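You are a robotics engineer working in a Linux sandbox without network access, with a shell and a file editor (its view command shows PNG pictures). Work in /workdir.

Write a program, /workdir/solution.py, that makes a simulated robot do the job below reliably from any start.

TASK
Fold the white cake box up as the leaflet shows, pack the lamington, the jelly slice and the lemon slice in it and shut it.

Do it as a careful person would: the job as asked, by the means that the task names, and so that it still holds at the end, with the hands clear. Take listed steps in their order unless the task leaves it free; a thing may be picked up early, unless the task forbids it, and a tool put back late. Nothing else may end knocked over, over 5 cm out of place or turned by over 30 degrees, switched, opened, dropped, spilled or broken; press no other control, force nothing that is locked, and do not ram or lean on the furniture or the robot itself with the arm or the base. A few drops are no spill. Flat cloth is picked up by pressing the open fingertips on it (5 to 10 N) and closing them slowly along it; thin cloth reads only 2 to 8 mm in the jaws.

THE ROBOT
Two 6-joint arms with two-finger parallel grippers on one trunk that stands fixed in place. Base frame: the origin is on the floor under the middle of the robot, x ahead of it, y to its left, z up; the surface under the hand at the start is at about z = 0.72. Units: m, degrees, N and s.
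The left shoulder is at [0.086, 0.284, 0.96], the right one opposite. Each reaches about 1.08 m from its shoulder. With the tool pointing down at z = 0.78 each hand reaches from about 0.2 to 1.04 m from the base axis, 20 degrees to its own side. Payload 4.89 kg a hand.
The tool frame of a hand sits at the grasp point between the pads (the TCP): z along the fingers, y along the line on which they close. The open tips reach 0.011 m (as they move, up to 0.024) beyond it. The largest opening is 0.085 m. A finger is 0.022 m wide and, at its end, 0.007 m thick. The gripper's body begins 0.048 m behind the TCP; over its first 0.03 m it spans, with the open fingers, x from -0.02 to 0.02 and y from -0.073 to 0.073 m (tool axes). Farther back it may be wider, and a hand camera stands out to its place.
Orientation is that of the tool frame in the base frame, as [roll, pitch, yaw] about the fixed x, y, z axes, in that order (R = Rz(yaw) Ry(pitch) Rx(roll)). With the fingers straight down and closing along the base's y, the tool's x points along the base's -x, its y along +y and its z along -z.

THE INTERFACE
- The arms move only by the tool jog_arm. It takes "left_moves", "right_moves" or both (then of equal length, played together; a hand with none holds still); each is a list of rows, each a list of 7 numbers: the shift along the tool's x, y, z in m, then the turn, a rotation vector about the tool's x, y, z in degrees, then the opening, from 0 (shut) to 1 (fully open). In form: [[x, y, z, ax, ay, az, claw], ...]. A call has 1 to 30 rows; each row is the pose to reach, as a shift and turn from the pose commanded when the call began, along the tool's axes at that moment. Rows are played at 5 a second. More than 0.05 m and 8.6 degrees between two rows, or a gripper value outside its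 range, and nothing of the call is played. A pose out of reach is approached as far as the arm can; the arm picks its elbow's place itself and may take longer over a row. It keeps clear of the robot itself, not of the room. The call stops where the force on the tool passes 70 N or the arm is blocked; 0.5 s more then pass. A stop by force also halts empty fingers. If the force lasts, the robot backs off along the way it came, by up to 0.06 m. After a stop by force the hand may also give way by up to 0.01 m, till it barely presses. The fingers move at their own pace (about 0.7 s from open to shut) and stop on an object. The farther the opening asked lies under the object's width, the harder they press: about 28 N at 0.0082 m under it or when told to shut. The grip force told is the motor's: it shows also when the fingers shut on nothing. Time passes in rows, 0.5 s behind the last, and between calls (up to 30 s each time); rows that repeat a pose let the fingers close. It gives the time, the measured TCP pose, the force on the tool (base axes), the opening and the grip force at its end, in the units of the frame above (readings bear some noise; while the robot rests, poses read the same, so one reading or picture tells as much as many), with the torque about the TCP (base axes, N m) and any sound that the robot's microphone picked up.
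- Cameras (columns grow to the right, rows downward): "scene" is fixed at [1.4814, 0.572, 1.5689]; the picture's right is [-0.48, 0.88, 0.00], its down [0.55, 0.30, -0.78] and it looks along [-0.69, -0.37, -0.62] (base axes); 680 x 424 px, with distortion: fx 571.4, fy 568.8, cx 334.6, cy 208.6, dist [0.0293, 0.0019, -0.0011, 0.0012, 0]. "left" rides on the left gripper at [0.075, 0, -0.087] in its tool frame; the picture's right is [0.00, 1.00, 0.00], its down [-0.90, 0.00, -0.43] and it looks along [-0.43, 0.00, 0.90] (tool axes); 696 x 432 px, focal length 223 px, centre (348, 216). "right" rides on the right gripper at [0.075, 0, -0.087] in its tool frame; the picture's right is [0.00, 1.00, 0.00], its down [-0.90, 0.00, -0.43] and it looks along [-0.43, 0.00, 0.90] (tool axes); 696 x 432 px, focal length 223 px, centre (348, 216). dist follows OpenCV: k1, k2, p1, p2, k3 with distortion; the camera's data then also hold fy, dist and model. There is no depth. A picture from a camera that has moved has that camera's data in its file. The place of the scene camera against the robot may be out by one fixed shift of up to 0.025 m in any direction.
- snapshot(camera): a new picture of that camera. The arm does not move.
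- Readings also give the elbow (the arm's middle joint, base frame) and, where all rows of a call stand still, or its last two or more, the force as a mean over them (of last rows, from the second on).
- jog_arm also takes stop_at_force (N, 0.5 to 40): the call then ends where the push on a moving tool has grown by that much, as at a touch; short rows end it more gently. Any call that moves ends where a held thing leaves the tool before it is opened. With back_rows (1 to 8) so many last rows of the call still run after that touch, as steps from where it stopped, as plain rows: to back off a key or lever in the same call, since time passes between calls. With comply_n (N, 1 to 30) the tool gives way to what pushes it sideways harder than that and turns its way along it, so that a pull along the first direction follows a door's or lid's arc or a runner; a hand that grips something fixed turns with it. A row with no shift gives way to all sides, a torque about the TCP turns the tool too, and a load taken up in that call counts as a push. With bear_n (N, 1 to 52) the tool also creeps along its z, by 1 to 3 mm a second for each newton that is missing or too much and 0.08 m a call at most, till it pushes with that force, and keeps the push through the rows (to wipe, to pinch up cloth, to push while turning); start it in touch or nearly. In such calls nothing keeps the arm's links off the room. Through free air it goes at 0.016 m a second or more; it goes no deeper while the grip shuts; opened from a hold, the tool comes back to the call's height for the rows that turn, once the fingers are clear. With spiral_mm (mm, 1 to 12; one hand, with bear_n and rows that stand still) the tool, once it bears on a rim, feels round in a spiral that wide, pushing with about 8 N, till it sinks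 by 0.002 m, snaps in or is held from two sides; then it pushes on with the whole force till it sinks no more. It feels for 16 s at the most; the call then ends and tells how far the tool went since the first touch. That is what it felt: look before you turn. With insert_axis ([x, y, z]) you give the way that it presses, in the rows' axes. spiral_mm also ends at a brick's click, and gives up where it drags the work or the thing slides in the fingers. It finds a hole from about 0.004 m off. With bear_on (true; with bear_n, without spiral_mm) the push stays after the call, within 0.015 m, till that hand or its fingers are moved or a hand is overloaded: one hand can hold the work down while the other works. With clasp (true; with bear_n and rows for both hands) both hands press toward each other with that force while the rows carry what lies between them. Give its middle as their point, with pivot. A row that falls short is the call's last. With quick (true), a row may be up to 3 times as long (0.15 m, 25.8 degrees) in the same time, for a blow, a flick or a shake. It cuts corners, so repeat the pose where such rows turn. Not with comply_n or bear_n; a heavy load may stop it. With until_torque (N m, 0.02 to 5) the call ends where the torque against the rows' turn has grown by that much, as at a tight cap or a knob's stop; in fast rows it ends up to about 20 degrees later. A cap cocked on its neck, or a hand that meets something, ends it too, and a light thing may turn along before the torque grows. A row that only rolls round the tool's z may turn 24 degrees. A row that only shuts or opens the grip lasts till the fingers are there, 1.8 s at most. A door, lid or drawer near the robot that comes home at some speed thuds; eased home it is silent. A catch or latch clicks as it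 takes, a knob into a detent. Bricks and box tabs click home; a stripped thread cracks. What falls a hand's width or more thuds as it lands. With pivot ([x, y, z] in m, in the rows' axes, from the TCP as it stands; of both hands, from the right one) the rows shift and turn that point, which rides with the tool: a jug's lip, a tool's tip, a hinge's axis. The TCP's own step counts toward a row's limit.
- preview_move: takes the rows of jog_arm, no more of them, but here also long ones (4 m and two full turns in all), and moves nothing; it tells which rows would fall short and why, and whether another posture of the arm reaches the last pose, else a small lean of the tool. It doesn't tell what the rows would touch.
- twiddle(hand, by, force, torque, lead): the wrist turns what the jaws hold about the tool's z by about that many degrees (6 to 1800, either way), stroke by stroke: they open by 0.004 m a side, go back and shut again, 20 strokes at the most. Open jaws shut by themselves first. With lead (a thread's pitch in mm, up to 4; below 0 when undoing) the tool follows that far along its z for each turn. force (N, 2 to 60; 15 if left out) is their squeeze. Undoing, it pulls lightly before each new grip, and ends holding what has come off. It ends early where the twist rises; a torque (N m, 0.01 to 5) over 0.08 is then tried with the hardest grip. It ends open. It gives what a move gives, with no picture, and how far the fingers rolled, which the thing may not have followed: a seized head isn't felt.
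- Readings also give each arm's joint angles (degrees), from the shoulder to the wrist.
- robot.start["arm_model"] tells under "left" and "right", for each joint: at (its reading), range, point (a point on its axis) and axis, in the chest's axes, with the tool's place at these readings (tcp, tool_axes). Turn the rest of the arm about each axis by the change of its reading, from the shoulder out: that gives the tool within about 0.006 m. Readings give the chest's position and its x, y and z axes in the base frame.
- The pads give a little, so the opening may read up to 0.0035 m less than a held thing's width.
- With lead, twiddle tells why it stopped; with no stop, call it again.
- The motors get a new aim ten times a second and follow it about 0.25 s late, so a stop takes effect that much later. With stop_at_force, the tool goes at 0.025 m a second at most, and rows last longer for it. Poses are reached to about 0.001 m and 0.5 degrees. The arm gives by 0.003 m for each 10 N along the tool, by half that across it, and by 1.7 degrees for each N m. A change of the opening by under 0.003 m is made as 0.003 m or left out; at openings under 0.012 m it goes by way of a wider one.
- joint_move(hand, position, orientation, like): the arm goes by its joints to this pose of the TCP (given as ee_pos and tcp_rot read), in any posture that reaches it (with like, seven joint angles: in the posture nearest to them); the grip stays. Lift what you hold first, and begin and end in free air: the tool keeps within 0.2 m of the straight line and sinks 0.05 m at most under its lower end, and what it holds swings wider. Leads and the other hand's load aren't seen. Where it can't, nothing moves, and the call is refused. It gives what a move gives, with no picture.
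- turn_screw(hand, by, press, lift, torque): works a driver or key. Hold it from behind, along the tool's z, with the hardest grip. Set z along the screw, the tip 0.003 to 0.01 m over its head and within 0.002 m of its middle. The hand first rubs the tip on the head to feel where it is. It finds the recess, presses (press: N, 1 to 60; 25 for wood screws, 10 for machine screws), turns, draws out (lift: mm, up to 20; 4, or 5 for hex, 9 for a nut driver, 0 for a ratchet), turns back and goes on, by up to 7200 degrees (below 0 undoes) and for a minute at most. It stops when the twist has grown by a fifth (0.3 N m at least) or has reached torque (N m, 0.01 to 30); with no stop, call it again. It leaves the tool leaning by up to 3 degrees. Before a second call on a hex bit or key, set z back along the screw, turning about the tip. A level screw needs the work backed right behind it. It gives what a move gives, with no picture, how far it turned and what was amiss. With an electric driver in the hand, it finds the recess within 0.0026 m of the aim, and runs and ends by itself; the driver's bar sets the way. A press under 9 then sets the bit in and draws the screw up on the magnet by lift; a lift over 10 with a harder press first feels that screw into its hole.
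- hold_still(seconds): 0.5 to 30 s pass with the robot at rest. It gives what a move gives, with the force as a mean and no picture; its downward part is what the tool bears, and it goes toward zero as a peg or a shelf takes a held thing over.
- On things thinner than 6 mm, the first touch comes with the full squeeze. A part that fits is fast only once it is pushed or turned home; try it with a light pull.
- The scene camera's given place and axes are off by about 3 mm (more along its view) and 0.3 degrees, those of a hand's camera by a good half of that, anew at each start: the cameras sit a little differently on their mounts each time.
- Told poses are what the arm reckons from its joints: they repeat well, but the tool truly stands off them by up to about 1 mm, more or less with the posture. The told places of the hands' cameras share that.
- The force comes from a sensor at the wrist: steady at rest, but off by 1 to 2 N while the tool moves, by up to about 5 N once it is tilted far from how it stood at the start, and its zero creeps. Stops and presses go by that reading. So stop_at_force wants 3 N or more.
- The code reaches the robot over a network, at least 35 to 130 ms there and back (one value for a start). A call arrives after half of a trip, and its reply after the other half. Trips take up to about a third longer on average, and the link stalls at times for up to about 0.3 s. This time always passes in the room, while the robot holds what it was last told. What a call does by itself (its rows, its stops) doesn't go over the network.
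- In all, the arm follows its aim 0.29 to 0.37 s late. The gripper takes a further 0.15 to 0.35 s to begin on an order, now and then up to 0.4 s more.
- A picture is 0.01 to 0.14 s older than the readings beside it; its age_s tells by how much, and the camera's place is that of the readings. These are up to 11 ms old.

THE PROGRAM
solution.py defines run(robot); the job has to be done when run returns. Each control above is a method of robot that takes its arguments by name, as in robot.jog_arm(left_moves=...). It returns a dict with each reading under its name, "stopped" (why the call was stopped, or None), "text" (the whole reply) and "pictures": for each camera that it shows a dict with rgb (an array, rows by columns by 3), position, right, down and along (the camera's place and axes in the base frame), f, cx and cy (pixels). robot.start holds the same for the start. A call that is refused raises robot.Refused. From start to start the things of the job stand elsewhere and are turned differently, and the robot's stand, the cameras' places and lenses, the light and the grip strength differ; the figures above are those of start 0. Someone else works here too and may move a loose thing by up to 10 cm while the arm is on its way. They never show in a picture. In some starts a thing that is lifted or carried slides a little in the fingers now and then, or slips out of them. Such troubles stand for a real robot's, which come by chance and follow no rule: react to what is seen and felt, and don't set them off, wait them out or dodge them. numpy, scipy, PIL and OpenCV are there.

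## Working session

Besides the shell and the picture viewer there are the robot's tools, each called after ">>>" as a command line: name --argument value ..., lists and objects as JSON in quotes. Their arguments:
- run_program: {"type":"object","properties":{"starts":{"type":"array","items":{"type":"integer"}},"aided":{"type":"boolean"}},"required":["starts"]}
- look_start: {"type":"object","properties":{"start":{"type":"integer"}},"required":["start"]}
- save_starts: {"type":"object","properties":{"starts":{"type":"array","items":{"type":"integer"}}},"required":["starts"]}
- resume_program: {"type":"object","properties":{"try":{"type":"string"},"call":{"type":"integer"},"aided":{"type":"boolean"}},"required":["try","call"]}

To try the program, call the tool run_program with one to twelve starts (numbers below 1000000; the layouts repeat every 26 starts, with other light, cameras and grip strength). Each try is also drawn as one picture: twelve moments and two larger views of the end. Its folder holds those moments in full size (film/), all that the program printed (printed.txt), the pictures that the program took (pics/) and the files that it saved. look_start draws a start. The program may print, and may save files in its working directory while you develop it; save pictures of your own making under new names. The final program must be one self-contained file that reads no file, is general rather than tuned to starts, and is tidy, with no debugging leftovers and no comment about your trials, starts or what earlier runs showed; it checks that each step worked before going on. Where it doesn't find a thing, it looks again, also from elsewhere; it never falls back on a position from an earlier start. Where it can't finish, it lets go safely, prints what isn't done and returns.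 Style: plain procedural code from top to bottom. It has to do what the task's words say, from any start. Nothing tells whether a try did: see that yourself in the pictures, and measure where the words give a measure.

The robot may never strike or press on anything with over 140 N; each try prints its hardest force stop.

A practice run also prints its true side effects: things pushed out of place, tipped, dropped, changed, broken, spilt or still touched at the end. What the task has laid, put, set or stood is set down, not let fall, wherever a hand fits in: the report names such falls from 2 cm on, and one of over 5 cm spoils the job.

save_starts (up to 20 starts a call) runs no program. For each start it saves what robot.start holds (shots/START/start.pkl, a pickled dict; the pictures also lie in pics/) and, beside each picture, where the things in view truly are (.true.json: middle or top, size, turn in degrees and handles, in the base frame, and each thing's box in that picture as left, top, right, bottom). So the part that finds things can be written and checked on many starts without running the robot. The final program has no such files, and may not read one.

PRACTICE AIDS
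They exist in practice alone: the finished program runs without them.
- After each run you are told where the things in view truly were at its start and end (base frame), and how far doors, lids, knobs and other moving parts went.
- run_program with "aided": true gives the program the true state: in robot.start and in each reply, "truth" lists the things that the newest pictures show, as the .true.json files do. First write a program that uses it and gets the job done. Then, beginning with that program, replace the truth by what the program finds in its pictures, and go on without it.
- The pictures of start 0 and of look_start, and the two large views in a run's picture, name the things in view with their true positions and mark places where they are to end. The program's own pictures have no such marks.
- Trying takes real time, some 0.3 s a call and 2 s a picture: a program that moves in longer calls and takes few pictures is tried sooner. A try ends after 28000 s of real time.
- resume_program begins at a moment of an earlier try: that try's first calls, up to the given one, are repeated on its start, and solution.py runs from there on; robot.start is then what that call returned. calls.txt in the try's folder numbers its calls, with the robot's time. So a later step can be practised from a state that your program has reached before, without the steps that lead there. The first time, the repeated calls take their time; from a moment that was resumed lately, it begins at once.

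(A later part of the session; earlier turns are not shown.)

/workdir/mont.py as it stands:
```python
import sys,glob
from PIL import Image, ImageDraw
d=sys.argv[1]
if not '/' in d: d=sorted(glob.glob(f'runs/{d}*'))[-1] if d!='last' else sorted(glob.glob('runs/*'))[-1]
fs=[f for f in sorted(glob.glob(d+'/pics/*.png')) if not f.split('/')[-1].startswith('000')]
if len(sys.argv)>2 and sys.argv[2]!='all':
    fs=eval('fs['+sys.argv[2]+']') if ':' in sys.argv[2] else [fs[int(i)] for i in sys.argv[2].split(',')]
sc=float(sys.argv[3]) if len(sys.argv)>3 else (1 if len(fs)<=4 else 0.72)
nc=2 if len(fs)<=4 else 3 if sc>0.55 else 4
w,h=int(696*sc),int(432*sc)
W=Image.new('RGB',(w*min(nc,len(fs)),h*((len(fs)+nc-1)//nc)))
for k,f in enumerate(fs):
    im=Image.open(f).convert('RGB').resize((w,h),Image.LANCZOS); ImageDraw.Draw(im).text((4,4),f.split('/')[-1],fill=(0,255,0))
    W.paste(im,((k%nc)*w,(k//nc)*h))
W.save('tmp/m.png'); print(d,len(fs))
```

```bash
cd /workdir
python3 - <<'EOF'
import pickle,numpy as np
for i in [0,1,4,9,13,19,25]:
    d=pickle.load(open(f'/workdir/shots/{i}/start.pkl','rb'))
    print(i,d['chest position'],d['chest axes'][0],d['arm_model']['left']['point'][0],d['left_joint angles'],d['right_joint angles'],d['left_tcp_rot'],d['right_tcp_rot'])
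EOF
mkdir -p parts; cat > parts/a_head.py <<'EOF'
"""Fold the cake box as its leaflet shows, pack the three cakes and shut the lid.

Lengths are in mm and angles in degrees, except where the robot's own metres are converted.
The box frame has its origin on the table under the middle of the box's floor, X toward the
front wall, Y to the left of that and Z up.  A pose of a hand is the 7-vector
[x, y, z, yaw, lean_x, lean_y, grip] in the base frame: the TCP, the bearing of the side that
carries the camera, the lean of the wrist away from the vertical, and the opening (0 to 1).
"""
import itertools
from types import SimpleNamespace

import cv2
import numpy as np
from scipy import ndimage, optimize
from scipy.spatial import cKDTree
from scipy.spatial.transform import Rotation

HANDS = ("left", "right")
UP = np.array([0.0, 0.0, 1.0])

# The blank.
CARD = 3.0          # thickness
HALF_X = 86.5       # floor, middle to the creases of the front and back walls
HALF_Y = 81.5       # floor, middle to the creases of the sides
WALL = 53.0         # height of the walls
EAR_X = 83.0        # middle of a side to the crease of an ear
TOP = 6.8           # width of the front wall's top
INNER = 50.0        # inner wall without its tabs
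LID = 163.0
LID_HALF = 77.0
WING = 44.0
FLAP = 43.0

S = SimpleNamespace()   # what the program knows of the robot and the table


class Failed(Exception):
    """A step that could not be done."""


# ---------------------------------------------------------------- geometry

def sind(angle):
    return np.sin(np.radians(angle))


def cosd(angle):
    return np.cos(np.radians(angle))


def heading(angle):
    """The level unit vector with this bearing."""
    return np.array([cosd(angle), sind(angle), 0.0])


def bearing(vector):
    return np.degrees(np.arctan2(vector[1], vector[0]))


def wrap(angle):
    return (angle + 180.0) % 360.0 - 180.0


def turn_about(axis, angle):
    return Rotation.from_rotvec(np.asarray(axis, float) * angle, degrees=True).as_matrix()


def to_base(points, place=None):
    """Points of the box frame (or of the frame at place = x, y, yaw) in the base frame."""
    x, y, yaw = S.box if place is None else place
    return np.asarray(points, float) @ turn_about(UP, yaw).T + [x, y, S.table]


def to_box(points, place=None):
    x, y, yaw = S.box if place is None else place
    return (np.asarray(points, float) - [x, y, S.table]) @ turn_about(UP, yaw)


def other(hand):
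    return HANDS[1 - HANDS.index(hand)]


def tool_axes(poses):
    """The rotation matrix of the tool for one pose or many."""
    poses = np.asarray(poses, float)
    yaw, lean_x, lean_y = poses[..., 3], poses[..., 4], poses[..., 5]
    zero = np.zeros_like(yaw)
    upright = Rotation.from_euler("xyz", np.stack([zero + 180, zero, yaw], -1), degrees=True)
    lean = Rotation.from_rotvec(np.stack([-lean_y, lean_x, zero], -1), degrees=True)
    return (lean * upright).as_matrix()


def tip_reach(grip):
    """How far the fingertips stand beyond the TCP at this opening."""
    return np.interp(grip, [0, 0.25, 0.5, 0.75, 1], [24, 23.6, 21.6, 17.6, 11])


def pose_at(point, yaw, lean=(0, 0, 0), grip=0.0, part=(0, 0), place=None):
    """The pose that puts the fingertips on a point; point, yaw and lean are in the box frame.

    part is the spot of the fingertips that is meant, along the tool's x and y from their middle.
    """
    turn = (S.box if place is None else place)[2]
    lean = turn_about(UP, turn) @ np.asarray(lean, float)
    pose = np.array([0, 0, 0, yaw + turn, lean[0], lean[1], grip], float)
    pose[:3] = to_base(point, place) - tool_axes(pose) @ [part[0], part[1], tip_reach(grip)]
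    return pose


def raised(pose, height):
    """The same pose with the TCP this high over the table, unless it is higher already."""
    pose = np.array(pose, float)
    pose[2] = max(pose[2], S.table + height)
    return pose
EOF
cat > parts/b_arm.py <<'EOF'


# ---------------------------------------------------------------- the arms' shape

# Spheres (x, y, z, radius) in the tool frame: the fingers shut and open, then the rigid rest.
FINGERS_SHUT = np.array([[0, 2, 12, 12], [0, 4, -6, 13], [0, 15, -25, 18], [0, 28, -45, 21], [0, 42, -65, 22]], float)
FINGERS_OPEN = np.array([[0, 46, 0, 12], [0, 48, -18, 13], [0, 55, -36, 18], [0, 54, -56, 21], [0, 50, -78, 22]], float)
HAND_BODY = np.array([[0, 0, -72, 28], [0, 12, -100, 37], [0, -12, -100, 37], [0, 0, -135, 42], [0, 0, -170, 42],
                      [0, 0, -205, 42], [0, 0, -242, 48], [0, 0, -265, 42], [82, 0, -100, 27], [52, 0, -120, 18]], float)
FINGER_SPHERES = 2 * len(FINGERS_SHUT)
HAND_SPHERES = FINGER_SPHERES + len(HAND_BODY)


def read_arm_model(start):
    """The link lengths and the shoulder of each arm, from the robot's own model."""
    S.arm = {}
    for hand in HANDS:
        model = start["arm_model"][hand]
        point = 1000 * (np.array(model["point"]) @ np.array(start["chest axes"]) + start["chest position"])
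        tcp = 1000 * (np.array(model["tcp"]) @ np.array(start["chest axes"]) + start["chest position"])
        across = np.array(model["axis"][1]) @ np.array(start["chest axes"])
        offsets = (point - point[0]) @ across
        flat = point - np.outer(offsets, across)
        wrist = np.array(model["axis"][5]) @ np.array(start["chest axes"])
        neck = abs((point[6] - point[5]) @ wrist)
        centre = point[5] + wrist * ((point[6] - point[5]) @ wrist)
        S.arm[hand] = SimpleNamespace(
            base=point[0], offsets=offsets, neck=neck, tool=np.linalg.norm(tcp - centre),
            upper=np.linalg.norm(flat[3] - flat[1]), fore=np.linalg.norm(flat[4] - flat[3]))


def arm_spheres(hand, poses):
    """Spheres that cover the arm at each pose, the wrist's roll, and the reach that is left."""
    arm = S.arm[hand]
    poses = np.atleast_2d(poses)
    axes = tool_axes(poses)
    x, z = axes[:, :, 0], axes[:, :, 2]
    centre = poses[:, :3] - arm.tool * z
    span = centre - arm.base
    radius = np.maximum(np.hypot(span[:, 0], span[:, 1]), 1.2 * abs(arm.offsets[5]))
    swing = np.arctan2(span[:, 1], span[:, 0]) - np.arcsin(arm.offsets[5] / radius)
    ahead = np.stack([np.cos(swing), np.sin(swing), 0 * swing], 1)
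    across = np.cross(UP, ahead)
    neck = np.cross(z, across)
    neck /= np.linalg.norm(neck, axis=1, keepdims=True)
    knuckle = centre - arm.neck * neck
    wrist = knuckle + (arm.offsets[4] - arm.offsets[5]) * across
    roll = np.degrees(np.arctan2(np.sum(np.cross(neck, x) * z, 1), -np.sum(neck * x, 1)))
    out, high = np.sum((wrist - arm.base) * ahead, 1), wrist[:, 2] - arm.base[2]
    stretch = np.hypot(out, high)
    rise = np.arctan2(high, out) + np.arccos(np.clip(
        (arm.upper ** 2 + stretch ** 2 - arm.fore ** 2) / (2 * arm.upper * stretch), -1, 1))
    elbow = arm.base + arm.upper * (np.cos(rise)[:, None] * ahead + np.sin(rise)[:, None] * UP)
    grip = poses[:, 6, None, None]
    fingers = FINGERS_SHUT * (1 - grip) + FINGERS_OPEN * grip
    local = np.concatenate([fingers, fingers * [1, -1, 1, 1], np.broadcast_to(HAND_BODY, (len(poses), *HAND_BODY.shape))], 1)
    centres = [poses[:, None, :3] + np.einsum("nij,nkj->nki", axes, local[:, :, :3])]
    radii = list(local[0, :, 3])
    outward = np.sign(arm.offsets[4] - arm.offsets[5]) * across
    for a, b, count, size in ((centre, knuckle - 20 * neck, 4, 45), (knuckle, wrist + 20 * outward, 5, 45),
                              (wrist, elbow + arm.offsets[3] * across, 9, 46),
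                              (elbow + arm.offsets[1] * across, arm.base + arm.offsets[1] * across, 7, 62)):
        share = np.linspace(0, 1, count)[None, :, None]
        centres.append(a[:, None] * (1 - share) + b[:, None] * share)
        radii += [size] * count
    spare = np.minimum(arm.upper + arm.fore - stretch, stretch - 180)
    return SimpleNamespace(centres=np.concatenate(centres, 1), radii=np.array(radii), roll=roll,
                           spare=spare, swing=np.degrees(swing))


def unwound(hand, path):
    """The path with its yaw written so that plain interpolation keeps the wrist's roll in range."""
    path = np.array(path, float, ndmin=2)
    arm = arm_spheres(hand, path)
    path[:, 3] += 360 * np.round((arm.swing + 180 + arm.roll - path[:, 3]) / 360)
    return path


def room_clearance(arm):
    """The least room of an arm from its limits, the table and whatever stands tall on it."""
    if np.abs(np.diff(arm.roll)).max(initial=0) > 180:
        return -100.0
    room = [4 * (171 - np.abs(arm.roll).max()), arm.spare.min() - 8,
            (arm.centres[:, FINGER_SPHERES:, 2] - arm.radii[FINGER_SPHERES:]).min() - S.table - 10]
    if S.tall is not None:
        distance = S.tall.query(arm.centres, distance_upper_bound=130)[0]
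        room.append((distance - arm.radii).min())
    return min(room)


def mutual_clearance(one, two):
    """The least room between two arms; one of them may stand still."""
    distance = np.linalg.norm(one.centres[:, :, None] - two.centres[:, None], axis=3)
    return (distance - one.radii[:, None] - two.radii).min()


def filled(path, step=25.0, turn=12.0):
    """The path with poses put in, so that no two lie farther apart than this."""
    path = np.array(path, float, ndmin=2)
    rows = [path[0]]
    for a, b in zip(path, path[1:]):
        count = int(np.ceil(max(np.linalg.norm(b[:3] - a[:3]) / step, np.linalg.norm(b[3:6] - a[3:6]) / turn, 1)))
        rows += [a + (b - a) * k / count for k in range(1, count + 1)]
    return np.array(rows)


# ---------------------------------------------------------------- moving

def measured_pose(hand):
    axes = Rotation.from_euler("xyz", S.last[hand + "_tcp_rot"], degrees=True).as_matrix()
    hinge = np.cross(UP, -axes[:, 2])
    tilt = np.degrees(np.arctan2(np.linalg.norm(hinge), -axes[2, 2]))
    hinge /= max(np.linalg.norm(hinge), 1e-9)
    yaw = bearing(turn_about(hinge, -tilt) @ axes[:, 0])
    pose = [*(1000 * np.array(S.last[hand + "_ee_pos"])), yaw, hinge[1] * tilt, -hinge[0] * tilt, S.pose[hand][6]]
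    return unwound(hand, pose)[0]


def fingertip(hand, part=(0, 0)):
    """Where the fingertips are, in the box frame."""
    pose = measured_pose(hand)
    return to_box(pose[:3] + tool_axes(pose) @ [part[0], part[1], tip_reach(pose[6])])


def force(hand):
    """The force on the tool, in the axes of the box."""
    return np.array(S.last[hand + "_force"]) @ turn_about(UP, S.box[2])


def play(rows, **options):
    """Play rows of poses, given for one hand or both; tell why the robot stopped, if it did."""
    count = max(len(poses) for poses in rows.values())
    rows = {hand: np.array([*poses, *[poses[-1]] * (count - len(poses))]) for hand, poses in rows.items()}
    calls = int(np.ceil(count / 30))
    for chunk in np.array_split(np.arange(count), calls):
        moves = {}
        for hand, poses in rows.items():
            axes = tool_axes(S.pose[hand])
            shifts = (poses[chunk, :3] - S.pose[hand][:3]) @ axes / 1000
            turns = Rotation.from_matrix(axes.T @ tool_axes(poses[chunk])).as_rotvec(degrees=True)
            moves[hand + "_moves"] = np.column_stack([shifts, turns, np.clip(poses[chunk, 6], 0, 1)]).tolist()
        S.last = S.robot.jog_arm(**moves, **options)
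        trace()
        for hand, poses in rows.items():
            S.pose[hand] = poses[chunk[-1]].copy()
            if S.last["stopped"] or "bear_n" in options:
                S.pose[hand] = measured_pose(hand)
        if S.last["stopped"]:
            return S.last["stopped"]
    return None


def glide_rows(start, goal, speed):
    """Rows from start to goal (for any number of hands) that speed up and slow down gently."""
    need = max(max(np.linalg.norm(goal[hand][:3] - start[hand][:3]) / speed,
                   np.linalg.norm(goal[hand][3:6] - start[hand][3:6]) / 8.0) for hand in goal)
    ramp = np.array([0.2, 0.5, 0.8])
    for count in itertools.count(2):
        pace = np.minimum(np.r_[ramp, np.ones(count)][:count], np.r_[ramp, np.ones(count)][:count][::-1])
        if pace.sum() >= need:
            break
    share = (np.cumsum(pace) / pace.sum())[:, None]
    return {hand: start[hand] * (1 - share) + goal[hand] * share for hand in goal}


def glide(legs, speed=42.0):
    """Move through free air, in straight legs; each leg gives the goal of one hand or both."""
    hands = [hand for hand in HANDS if any(hand in leg for leg in legs)]
    now = {hand: S.pose[hand] for hand in hands}
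    calls = [{hand: [] for hand in hands}]
    for leg in legs:
        goal = {hand: unwound(hand, leg[hand])[0] if hand in leg else now[hand] for hand in hands}
        if all(np.abs(goal[hand] - now[hand]).max() < 0.01 for hand in hands):
            continue
        rows = glide_rows(now, goal, speed)
        if len(calls[-1][hands[0]]) + len(rows[hands[0]]) > 30:
            calls.append({hand: [] for hand in hands})
        for hand in hands:
            calls[-1][hand] += list(rows[hand])
        now = goal
    for rows in calls:
        if hands and rows[hands[0]] and play(rows):
            raise Failed("a hand was stopped on its way: " + S.last["stopped"])


def stroke(hand, path, step=5.0, **options):
    """Follow a path of poses at an even, slow pace."""
    rows = filled([S.pose[hand], *unwound(hand, path)], step, 7.0)[1:]
    stopped = play({hand: rows}, **options)
    if stopped and "stop_at_force" not in options:
        raise Failed("a hand was stopped at work: " + stopped)
    return stopped


def resync(hands=HANDS):
    """In free air: take over the measured pose where a push has left the commanded one unknown."""
    for hand in hands:
        pose = measured_pose(hand)
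        if np.linalg.norm(pose[:3] - S.pose[hand][:3]) > 1.5 or np.linalg.norm(pose[3:6] - S.pose[hand][3:6]) > 0.8:
            S.pose[hand] = pose


def route_clearance(start, legs):
    now, room = dict(start), 100.0
    for leg in legs:
        goal = {**now, **leg}
        count = max(len(filled([now[hand], goal[hand]])) for hand in HANDS)
        arms = [arm_spheres(hand, np.linspace(now[hand], goal[hand], count)) for hand in HANDS]
        room = min(room, mutual_clearance(*arms), *(room_clearance(arm) for arm in arms))
        now = goal
    return room


def parked(hand, height=330.0):
    """A pose high up on the hand's own side, out of the other's way."""
    side = np.sign(S.arm[hand].base[1])
    return unwound(hand, [520, side * 330, S.table + height, 180, 0, 0, S.pose[hand][6]])[0]


def travel(goals):
    """Bring one hand or both to these poses, over the box and clear of each other and the leaflet."""
    start = {hand: S.pose[hand] for hand in HANDS}
    goals = {hand: unwound(hand, goal)[0] for hand, goal in goals.items()}
    ends = {**start, **goals}
    enough = min(15.0, route_clearance(start, [{}]) - 2, route_clearance(ends, [{}]) - 2)
    best = (-np.inf, None)
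    for height in (S.over, S.over + 100, max(S.over + 150, 350)):
        lifted = {hand: raised(start[hand], height) for hand in goals}
        above = {hand: raised(goals[hand], height) for hand in goals}
        routes = [[lifted, above, goals]]
        for a, b in (HANDS, HANDS[::-1]):
            if len(goals) == 2:
                routes.append([lifted, {a: above[a]}, {b: above[b]}, goals])
            if b in goals:
                high = raised(start[a], height)
                routes.append([{a: high, b: lifted[b]}, {a: parked(a, height)}, {b: above[b]},
                               {a: raised(ends[a], height), b: goals[b]}, {a: ends[a]}] if a in goals else
                              [lifted, {b: parked(b, height)}, above, goals])
        for route in routes:
            room = route_clearance(start, route)
            if room > best[0]:
                best = (room, route)
            if room >= enough:
                break
        if best[0] >= enough:
            break
    if best[0] < min(enough, 0):
        raise Failed("no free way for the hands")
    glide(best[1])
    resync(goals)
EOF
cat > tmp/t_arm.py <<'EOF'
import pickle
exec(open('parts/a_head.py').read()+open('parts/b_arm.py').read())
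for f in ['shots/0/start.pkl','shots/19/start.pkl','runs/003_start0/top0.pkl','runs/003_start0/top3.pkl']:
    d=pickle.load(open(f,'rb'))
    if 'arm_model' in d: read_arm_model(d); print(S.arm['left'])
    S.last=d; S.pose={h:np.zeros(7) for h in HANDS}
    for h in HANDS:
        p=measured_pose(h); a=arm_spheres(h,p)
        print(h,p.round(1),a.roll,d[h+'_joint angles'][-1],a.centres[0,HAND_SPHERES+17].round(),d[h+'_elbow'],a.spare, np.abs(tool_axes(p)-Rotation.from_euler('xyz',d[h+'_tcp_rot'],degrees=True).as_matrix()).max())
EOF
python3 tmp/t_arm.py
```

```text
0 [0.0, -0.0001, 0.9601] [1.0, -0.0002, 0.0] [0.06, 0.42, 0.0] [-10.9, 9.6, 0.0, 105.3, 114.9, 90.0, -10.9] [15.7, 9.9, 0.0, 101.5, 111.4, 90.0, 15.7] [180.0, 0.0, -180.0] [180.0, 0.1, -180.0]
1 [0.0002, 0.0001, 0.9599] [1.0, -0.0002, 0.0] [0.06, 0.42, 0.0] [-0.2, 4.6, 0.0, 107.6, 112.2, 89.9, -0.2] [-7.0, 19.0, 0.0, 81.2, 100.3, 90.2, -7.0] [-179.9, 0.1, 180.0] [-179.8, 0.1, 180.0]
4 [0.0002, 0.0, 0.9599] [1.0, -0.0002, 0.0] [0.06, 0.42, 0.0] [-11.9, -3.7, 0.0, 112.3, 108.6, 90.0, -11.9] [16.8, 17.1, 0.0, 85.8, 102.9, 90.0, 16.9] [-180.0, 0.0, -180.0] [180.0, 0.0, -180.0]
9 [0.0001, 0.0, 0.9599] [1.0, 0.0, 0.0] [0.06, 0.42, 0.0] [0.6, 22.2, 0.0, 80.4, 102.6, 90.0, 0.6] [3.4, 11.3, 0.0, 95.6, 106.9, 90.0, 3.4] [180.0, 0.0, 180.0] [180.0, -0.1, 180.0]
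13 [0.0, 0.0001, 0.9597] [1.0, 0.0, 0.0] [0.06, 0.42, 0.0] [11.9, 7.9, 0.0, 109.4, 117.3, 90.1, 11.8] [-3.8, 6.8, 0.0, 94.7, 101.5, 90.0, -3.8] [179.9, 0.0, 179.8] [180.0, 0.0, -180.0]
19 [-0.0001, 0.0001, 0.96] [1.0, 0.0, 0.0] [0.06, 0.42, 0.0] [-48.3, -17.1, 0.0, 120.1, 103.0, 90.0, -48.2] [-7.2, 12.8, 0.0, 89.2, 102.1, 90.1, -7.3] [-180.0, 0.0, 180.0] [-179.8, 0.1, 180.0]
25 [0.0001, -0.0, 0.96] [1.0, -0.0002, 0.0] [0.06, 0.42, 0.0] [-4.1, 14.3, 0.0, 100.2, 114.5, 90.0, -4.0] [9.5, 24.2, 0.0, 87.2, 111.4, 90.0, 9.6] [180.0, 0.0, -180.0] [180.0, 0.0, 179.9]
namespace(base=array([ 60.084, 419.888, 960.1  ]), offsets=array([   0.        , -137.98868552, -137.98868552,   -6.98404028,
         -7.02080028, -134.00740536, -133.98776536]), neck=np.float64(99.96072400002879), tool=np.float64(242.04002550794448), upper=np.float64(425.02254060354346), fore=np.float64(392.00517050975617))
left [602.5 387.5 972.1 180.    0.   -0.    0. ] [-10.86031943] -10.9 [ 131.  426. 1379.] [0.131, 0.4259, 1.3789] [316.5442937] 2.4492935982947064e-16
right [ 5.418e+02 -1.453e+02  9.941e+02  1.800e+02 -1.000e-01 -0.000e+00
  0.000e+00] [-15.72819039] 15.7 [ 128. -394. 1379.] [0.1279, -0.394, 1.3791] [299.35489672] 2.450362304506952e-16
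namespace(base=array([ 59.9, 420.1, 960. ]), offsets=array([   0.     , -138.04673, -138.04673,   -7.03526,   -7.02828,
       -133.95454, -134.06347]), neck=np.float64(99.96496999999992), tool=np.float64(241.97003867212797), upper=np.float64(424.9674193377566), fore=np.float64(392.03890106886774))
left [ 397.8  597.2 1036.2  180.     0.     0.     0. ] [-48.21621554] -48.2 [ -18.  322. 1366.] [-0.0179, 0.3219, 1.3658] [229.1524789] 2.449293448318728e-16
right [ 6.5020e+02 -3.6050e+02  1.0513e+03  1.8000e+02 -1.0000e-01  2.0000e-01
  0.0000e+00] [7.2280143] -7.3 [ 154. -425. 1374.] [0.154, -0.4251, 1.374] [234.79325606] 1.7897636768893915e-16Traceback (most recent call last):
  File "/workdir/tmp/t_arm.py", line 8, in <module>
    p=measured_pose(h); a=arm_spheres(h,p)
  File "<string>", line 224, in measured_pose
KeyError: 'left_tcp_rot'
```

```bash
cd /workdir; cat > parts/c_box.py <<'EOF'


# ---------------------------------------------------------------- the box's shape

SIDE = {1: "left", -1: "right"}
END = {1: "front", -1: "back"}


def both_halves(half):
    return half + [(x, -y) for x, y in half[::-1]]


def blank_panels():
    """Each panel: its parent, a point of its crease, the bearing in which it lies, its outline."""
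    rim, roll, hinge = HALF_X + WALL, HALF_X + WALL + TOP, -HALF_X - WALL
    tip, nose = roll + INNER, hinge - LID
    panels = {
        "floor": (None, (0, 0), 0, both_halves([(HALF_X, HALF_Y), (-HALF_X, HALF_Y)])),
        "front wall": ("floor", (HALF_X, 0), 0, both_halves([(rim, HALF_Y), (HALF_X, HALF_Y)])),
        "wall top": ("front wall", (rim, 0), 0, both_halves([(roll, 78), (rim, 78)])),
        "inner wall": ("wall top", (roll, 0), 0, both_halves(
            [(tip, 27), (tip + 3, 29), (tip + 3, 60), (tip, 62), (tip, 75.5), (roll, 78)])),
        "back wall": ("floor", (-HALF_X, 0), 180, both_halves([(-HALF_X, HALF_Y), (hinge, HALF_Y)])),
        "lid": ("back wall", (hinge, 0), 180, both_halves([(hinge, LID_HALF), (nose, LID_HALF)])),
        "flap": ("lid", (nose, 0), 180, both_halves([(nose, 72), (nose - FLAP, 60)])),
    }
    for sy in SIDE:
        edge = HALF_Y + WALL
        outline = [(EAR_X, HALF_Y), (EAR_X, edge), (-EAR_X, edge), (-EAR_X, HALF_Y)]
        panels[f"{SIDE[sy]} side"] = ("floor", (0, sy * HALF_Y), sy * 90, [(x, sy * y) for x, y in outline])
        outline = [(-145, LID_HALF), (-147, 88), (-158, 101), (-175, 112), (-194, 121), (-277, 121), (-293, LID_HALF)]
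        panels[f"{SIDE[sy]} wing"] = ("lid", (-225, sy * LID_HALF), sy * 90, [(x, sy * y) for x, y in outline])
        for sx in END:
            outline = [(EAR_X, 84.5), (142, 84.5), (142, 121.5), (123, 132), (EAR_X, 132)]
            panels[f"{SIDE[sy]} {END[sx]} ear"] = (f"{SIDE[sy]} side", (sx * EAR_X, sy * 108), 90 - sx * 90,
                                                   [(sx * x, sy * y) for x, y in outline])
    return panels


PANELS = blank_panels()


def panel_frame(name, folds):
    """The turn and shift that take a panel from the flat blank to where these folds put it."""
    parent, crease, outward, _ = PANELS[name]
    if parent is None:
        return np.eye(3), np.zeros(3)
    turn = turn_about(np.cross(heading(outward), UP), folds.get(name, 0.0))
    crease = np.array([*crease, CARD / 2])
    outer, shift = panel_frame(parent, folds)
    return outer @ turn, outer @ (crease - turn @ crease) + shift


def on_panel(name, points, folds, depth=CARD / 2):
    """Points (x, y) of the flat blank, on a folded panel; depth is 0 on its outer face."""
    turn, shift = panel_frame(name, folds)
    points = np.asarray(points, float)
    return np.concatenate([points, np.full((*points.shape[:-1], 1), depth)], -1) @ turn.T + shift


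def panel_grid(name, pitch):
    """Points all over a flat panel and along its outline."""
    outline = np.array(PANELS[name][3], float)
    low, high = outline.min(0), outline.max(0)
    grid = np.mgrid[low[0]:high[0]:pitch, low[1]:high[1]:pitch].reshape(2, -1).T
    inside = [cv2.pointPolygonTest(outline.astype(np.float32), (float(x), float(y)), False) >= 0 for x, y in grid]
    rim = [np.linspace(a, b, int(np.linalg.norm(b - a) / pitch) + 2) for a, b in zip(outline, np.roll(outline, -1, 0))]
    return np.vstack([grid[inside], *rim])


PANEL_GRIDS = {name: panel_grid(name, 9.0) for name in PANELS}


def standing_card(*changes, without=()):
    """A search tree of the card that stands up now, or will after each of these changes of its folds."""
    points = np.vstack([on_panel(name, PANEL_GRIDS[name], {**S.folds, **change})
                        for change in ({}, *changes) for name in PANELS if name not in without])
    points = points[points[:, 2] > 10]
    return cKDTree(to_base(points)) if len(points) else None


def card_clearance(arm, card, first=0):
    if card is None:
        return 100.0
    return (card.query(arm.centres[:, first:], distance_upper_bound=150)[0] - arm.radii[first:]).min()


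def set_folds(folds):
    """Note how the creases stand, and so how high the hands must travel."""
    S.folds.update(folds)
    S.over = 75 + max(40, *(on_panel(name, PANELS[name][3], S.folds)[:, 2].max() for name in PANELS))
EOF
cat > parts/e_fold.py <<'EOF'


# ---------------------------------------------------------------- one hand holds, the other works

def hold_choices(spots):
    """Ways to press on one of these spots of the card, each with its cost."""
    leans = [(0, way) for way in range(0, 180, 45)] + [(lean, way) for lean in (12, 22, 32) for way in range(0, 360, 45)]
    return [(cost + 0.15 * lean, pose_at((x, y, CARD + 0.2 * lean), way + flip, lean * heading(way)))
            for cost, x, y in spots for lean, way in leans for flip in (0, 180)]


def choose_hands(jobs, spots, card):
    """Pick the job (cost, style, path), its hand, and a hold for the other hand, for the most room."""
    best = (-np.inf, None)
    holds = hold_choices(spots)
    for worker in HANDS:
        holder = other(worker)
        good_holds = []
        for cost, pose in holds:
            arm = arm_spheres(holder, [pose, raised(pose, 90)])
            room = min(room_clearance(arm), card_clearance(arm, card) + 10)
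            if room > 3:
                arm.centres = arm.centres[:1]
                good_holds.append((cost, pose, arm, room))
        good_holds.sort(key=lambda hold: hold[0] - min(hold[3], 25))
        for job_cost, style, path in jobs:
            key_poses = filled([raised(path[0], S.over), *path], 40, 30)
            arm = arm_spheres(worker, key_poses[np.linspace(0, len(key_poses) - 1, min(len(key_poses), 14)).astype(int)])
            own_room = min(room_clearance(arm), 25)
            for hold_cost, pose, held, held_room in good_holds:
                if min(own_room, held_room) - job_cost - hold_cost > best[0]:
                    room = min(own_room, held_room, mutual_clearance(arm, held))
                    if room > 0 and room - job_cost - hold_cost > best[0]:
                        best = (room - job_cost - hold_cost, (worker, style, path, pose))
    if best[1] is None:
        raise Failed("the hands have no room at the box")
    note("choice", round(best[0]), best[1][0], best[1][1], "hold", to_box(best[1][3][:3]).round(), (best[1][3][3] - S.box[2]).round(), best[1][3][4:6].round())
    return best[1]


def press(hand, pose, push):
    """From just over the card, come down on it at this pose and keep bearing on it."""
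    stroke(hand, [pose + [0, 0, 5, 0, 0, 0, 0]])
    if not stroke(hand, [pose - [0, 0, 6, 0, 0, 0, 0]], step=2.0, stop_at_force=4):
        raise Failed("the holding hand found no card")
    down = tool_axes(S.pose[hand]).T @ -UP
    play({hand: [S.pose[hand]] * 4}, bear_n=push, bear_on=True, insert_axis=down.tolist())
    S.holding = hand


def let_go():
    """Lift the holding hand off the card."""
    if S.holding:
        hand, S.holding = S.holding, None
        stroke(hand, [S.pose[hand] + [0, 0, rise, 0, 0, 0, 0] for rise in (10, 16, 30)], step=8.0)
        S.pose[hand] = measured_pose(hand)


def set_up(jobs, spots, card, push):
    """Bring the hands to a job, with one of them holding the card down; give the other and its style."""
    worker, style, path, hold = choose_hands(jobs(), spots, card)
    holder = other(worker)
    travel({holder: hold + [0, 0, 20, 0, 0, 0, 0], worker: raised(path[0], S.over)})
    press(holder, hold, push)
    find_box()
    return worker, style


def leading_part(skew):
    """The spot of the shut fingertips that leads when they push toward the bearing 180 - skew from the tool's x."""
    return (11 * abs(cosd(skew)) + 7 * abs(sind(skew))) * np.array([-cosd(skew), -sind(skew)])


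def across_crease(crease, outward, points, skew, lean=0.0):
    """Poses for the fingertips' leading edge at points (distance out from a crease, height)."""
    out = heading(outward)
    return [pose_at(np.array([*crease, 0.0]) + distance * out + height * UP, outward + skew, lean * out,
                    part=leading_part(skew)) for distance, height in points]


def lift_edge(hand, crease, outward, width, skew, angle=30.0, squeeze=17.0):
    """Press on the cut edge of a flat panel and lift it by friction, till its crease takes a set."""
    def poses(*points):
        return across_crease(crease, outward, points, skew)

    glide([{hand: poses((width + 6, 9))[0]}])
    if not stroke(hand, poses((width + 6, -5)), step=2.0, stop_at_force=3):
        raise Failed("no table under the lifting hand")
    low = fingertip(hand)[2] + 0.4
    rest = force(hand) @ heading(outward)
    reach = width - 1.5
    for _ in range(4):
        stroke(hand, poses((reach, low)) * 2, step=2.5)
        missing = squeeze - (force(hand) @ heading(outward) - rest)
        if abs(missing) < 2.0:
            break
        reach -= np.clip(missing / 3.3, -3, 3.5)
    note("  edge", reach - width, force(hand))
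    arc = [(reach - (width - 2) * (1 - cosd(a)), low + width * sind(a)) for a in np.linspace(0, angle, 7)]
    stroke(hand, poses(*arc), step=3.0)
    held = force(hand) @ heading(outward) - rest > 5.0
    note("  lifted", held, force(hand), truth_folds())
    stroke(hand, poses((arc[-1][0] + 7, arc[-1][1] + 1), (width + 7, 14), (width + 7, low + 1.0)))
    return held


def push_points(width, angle):
    """The way of a fingertip that takes a panel under its lifted edge and pushes it over to this angle."""
    rise = [(width * cosd(a) + 1.5 * sind(a) - np.interp(a, [10, 35, 60], [2.0, 2.5, 1.0]),
             max(1.5, 1.5 + width * sind(a) - np.interp(a, [10, 30], [9, 13]))) for a in (10, 20, 30, 40, 50, 60, 75)]
    radius = width - 11
    over = [(radius * cosd(a) + 1.5 * sind(a), 1.5 + radius * sind(a) - 1.5 * cosd(a))
            for a in np.linspace(90, angle, int((angle - 90) / 12) + 2)]
    return [(width + 7, 1.5), *rise, *over]


def push_path(crease, outward, width, angle, skew, lean):
    points = push_points(width, angle)
    leans = np.minimum(np.arange(len(points)) * 3.0, lean)
    return [across_crease(crease, outward, [point], skew, tilt)[0] for point, tilt in zip(points, leans)]


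SKEWS = ((0, 0), (6, 20), (6, -20), (3, 180), (9, 160), (9, -160))


def fold_flat_panel(name, width, angle, spots):
    """Raise a panel that lies on the table and bend it past upright, so that it stays standing."""
    _, crease, outward, _ = PANELS[name]

    def jobs():
        return [(cost + 0.1 * abs(lean - 10), (skew, lean), push_path(crease, outward, width, angle, skew, lean))
                for cost, skew in SKEWS for lean in (0, 10, 20)]

    hand, (skew, lean) = set_up(jobs, spots, standing_card({name: 90}, {name: angle}), 35)
    for _ in range(3):
        if lift_edge(hand, crease, outward, width, skew):
            break
    path = push_path(crease, outward, width, angle, skew, lean)
    stroke(hand, path)
    note("  pushed", force(hand), truth_folds())
    stroke(hand, [*path[:7:-1], *across_crease(crease, outward, [(width * 0.6 + 8, width - 8), (width * 0.6 + 8, width + 20)], skew, lean)], step=12.0)
    let_go()
    set_folds({name: angle / 2})
    note(name, truth_folds())


def ear_path(sx, sy, angle, yaw, lean):
    """The fingertip's way round the crease of an ear, from outside till the ear lies at this angle."""
    stand = S.folds[f"{SIDE[sy]} side"]
    centre = np.array([sx * EAR_X, sy * (HALF_Y + 33 / np.tan(np.radians(stand))), 33.0])
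    points = [centre + [sx * (38 * cosd(a) + 13 * sind(a)), sy * (13 * cosd(a) - 38 * sind(a)), 0]
              for a in np.linspace(-25, angle, 13)]
    return [pose_at(point, yaw, lean) for point in points]


def fold_ear(sx, sy, angle=150):
    name = f"{SIDE[sy]} {END[sx]} ear"

    def jobs():
        leans = [(0, np.zeros(3)), (1, 10 * heading(sy * 90)), (2, 10 * heading(90 - sx * 90))]
        return [(cost, (yaw, lean), ear_path(sx, sy, angle, yaw, lean)) for yaw in range(0, 360, 45) for cost, lean in leans]

    spots = [(0, -sx * 30, -sy * 30), (0, -sx * 40, 0), (0, 0, -sy * 35)]
    hand, style = set_up(jobs, spots, standing_card({name: 90}), 15)
    path = ear_path(sx, sy, angle, *style)
    glide([{hand: path[0]}])
    stroke(hand, path[:8], step=7.0)
    note("  ear mid", force(hand), truth_folds())
    stroke(hand, path[8:], step=7.0)
    note("  ear", force(hand), truth_folds())
    stroke(hand, [path[-2], path[-3], raised(path[-4], 110)], step=10.0)
    let_go()
    set_folds({name: angle / 2})
    note(name, truth_folds())
EOF
cat > parts/dev.py <<'EOF'


# ---------------------------------------------------------------- dev only
import pickle, time
np.set_printoptions(precision=1, suppress=True, linewidth=200)
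def note(*a):
    print(f"{S.last['time_s']:.0f}", *[round(x,1) if isinstance(x,float) else x for x in a])
def short(n):
    n=n.replace('white cake box','').strip().replace('lid wing','wing').replace('lid flap','flap') or 'box'
    return n.replace('left','@').replace('right','left').replace('@','right')
def trace(r=None):
    r=r or S.last
    for t in r.get('truth',[]): S.T[short(t['name'])]=dict(t,time=r.get('time_s'))
    S.fresh={short(t['name']) for t in r.get('truth',[])}
    extra=[l[:100] for l in r['text'].split('\n') if not l.startswith(('left_','right_','chest','time_s','left joints','right joints','truth','stops so far')) and 'as much as was asked' not in l]
    if extra and 'left_ee_pos' in r: print('   >>',extra)
def truth_folds():
    ab=lambda k:''.join(w[0] for w in k.split()).upper() if ' ' in k else k
    return ' '.join(f"{ab(k)}={v['now']:.0f}{'' if k in S.fresh else '?'}" for k,v in sorted(S.T.items()) if 'now' in v and abs(v['now'])>1.5)
def snap(c,name=None):
    r=S.robot.snapshot(camera=c); trace(r)
    if name: pickle.dump(r,open(name+'.pkl','wb'))
    return r['pictures'][c]
def truth_box():
    b=S.T['box']; c=1000*np.array(b['centre'][:2]); yaw=b['yaw']-90
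    P,Q=[[0,0]],[c]
    for n in PANELS:
        if n in S.fresh and n in S.T and PANELS[n][0]=='floor':
            P.append(PANELS[n][1]); Q.append(1000*np.array(S.T[n]['pivot'][:2]))
    P,Q=np.array(P,float),np.array(Q)
    f=lambda v:np.r_[(P@turn_about(UP,v[2])[:2,:2].T+v[:2]-Q).ravel(),(v[2]-yaw)*1.0]
    return optimize.least_squares(f,[*c,yaw]).x
def truth_leaflet():
    t=S.T.get('cake box leaflet')
    if not t: S.tall=None; return
    n=heading(t['yaw']-90); u=np.cross(UP,n); c=1000*np.array([*t['centre'][:2],0.72])
    S.tall=cKDTree([c+u*a+n*(96-134*s)+UP*265*s for a in np.linspace(-210,210,29) for s in np.linspace(0,1,21)])
EOF
cat > parts/dev_truth.py <<'EOF'
def find_box():
    S.box=truth_box()
def begin(robot):
    S.robot,S.last,S.T,S.table,S.holding,S.folds=robot,robot.start,{},720.0,None,{}
    if 'arm_model' in robot.start: read_arm_model(robot.start)
    else: read_arm_model(pickle.load(open('/workdir/shots/0/start.pkl','rb')))
    if 'left_ee_pos' not in S.last: S.last=robot.hold_still(seconds=0.5)
    S.pose={h:np.array([0,0,0,0,0,0,0.0 if S.last[h+'_width']<0.003 else min(1,S.last[h+'_width']/0.085)]) for h in HANDS}
    S.pose={h:measured_pose(h) for h in HANDS}
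    trace(robot.start); snap('scene'); find_box(); 
    S.T.setdefault('cake box leaflet',dict(centre=[0.645,-0.236,0.853],yaw=-174))
    truth_leaflet()
    set_folds({k:v['now'] for k,v in S.T.items() if 'now' in v})
EOF
cat > exp.py <<'EOF'
def run(robot):
    begin(robot)
    for sy in (1,-1):
        fold_flat_panel(f"{SIDE[sy]} side", WALL, 135, [(0,0,-sy*35),(2,0,-sy*20)])
    for sx,sy in ((1,1),(1,-1),(-1,1),(-1,-1)):
        fold_ear(sx,sy)
        snap('scene')
    travel({h:parked(h) for h in HANDS}); snap('scene'); note(truth_folds())
EOF
cat > mk.sh <<'EOF'
cd /workdir; cat parts/a_head.py parts/b_arm.py parts/c_box.py parts/e_fold.py $(ls parts/f_*.py 2>/dev/null) parts/dev.py parts/dev_truth.py exp.py > solution.py; python3 -m py_compile solution.py; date
EOF
cat > fake.py <<'EOF'
# dry run of solution.py against a perfect kinematic robot (no contacts)
import pickle,json,sys,time,numpy as np,importlib.util
from scipy.spatial.transform import Rotation as R
class Robot:
    Refused=Exception
    def __init__(s,n):
        s.start=pickle.load(open(f'shots/{n}/start.pkl','rb')); T={}
        for c in ('scene','left','right'):
            for t in json.load(open(f'shots/{n}/pics/000_{c}.true.json'))['things']: T[t['name']]=t
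        s.start['truth']=list(T.values()); s.r=dict(s.start); s.r['text']='time_s'; s.calls=0
    def jog_arm(s,**k):
        s.calls+=1
        for h in ('left','right'):
            if h+'_moves' in k:
                rows=np.array(k[h+'_moves']); assert len(rows)<=30
                d=np.diff(np.vstack([np.zeros(7),rows]),axis=0); assert np.linalg.norm(d[:,:3],axis=1).max()<0.05,d
                q=R.from_rotvec(np.vstack([np.zeros(3),rows[:,3:6]]),degrees=True); assert np.degrees((q[:-1].inv()*q[1:]).magnitude()).max()<8.6
                A=R.from_euler('xyz',s.r[h+'_tcp_rot'],degrees=True); row=rows[-1].copy()
                if 'stop_at_force' in k: row[:3]*=0.6
                s.r[h+'_ee_pos']=list(np.array(s.r[h+'_ee_pos'])+A.apply(row[:3])); s.r[h+'_tcp_rot']=list((A*R.from_rotvec(row[3:6],degrees=True)).as_euler('xyz',degrees=True)); s.r[h+'_width']=row[6]*0.085
        s.r['time_s']+=0.5+0.2*len(rows); s.r['stopped']='touch' if 'stop_at_force' in k else None
        return dict(s.r)
    def snapshot(s,camera): return dict(s.r)
    def hold_still(s,seconds): s.r['time_s']+=seconds; return dict(s.r)
if __name__=='__main__':
    spec=importlib.util.spec_from_file_location('sol','solution.py'); m=importlib.util.module_from_spec(spec); spec.loader.exec_module(m)
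    for n in sys.argv[1:]:
        t=time.time(); r=Robot(n); m.run(r); print('start',n,'calls',r.calls,'sim',r.r['time_s'],'cpu',time.time()-t)
EOF
sh mk.sh; python3 fake.py 0 | grep -E "choice|start|Err"
```

```text
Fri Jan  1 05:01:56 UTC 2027
0 choice 25 left (0, 10) hold [ -0. -35.  27.] 180.0 [0. 0.]
60 choice 22 right (0, 0) hold [ 4. 39. 29.] 45.0 [ 5. 11.]
121 choice 25 left (0, array([0., 0., 0.])) hold [-30. -30.  27.] 180.0 [0. 0.]
142 choice 24 right (45, array([  0., -10.,   0.])) hold [-30.  30.  27.] 180.0 [0. 0.]
172 choice 24 left (0, array([ 0., 10.,  0.])) hold [ 30. -30.  27.] 45.0 [0. 0.]
196 choice 25 right (135, array([0., 0., 0.])) hold [30. 30. 27.] 45.0 [0. 0.]
start 0 calls 105 sim 231.29999999999993 cpu 5.993011951446533
```

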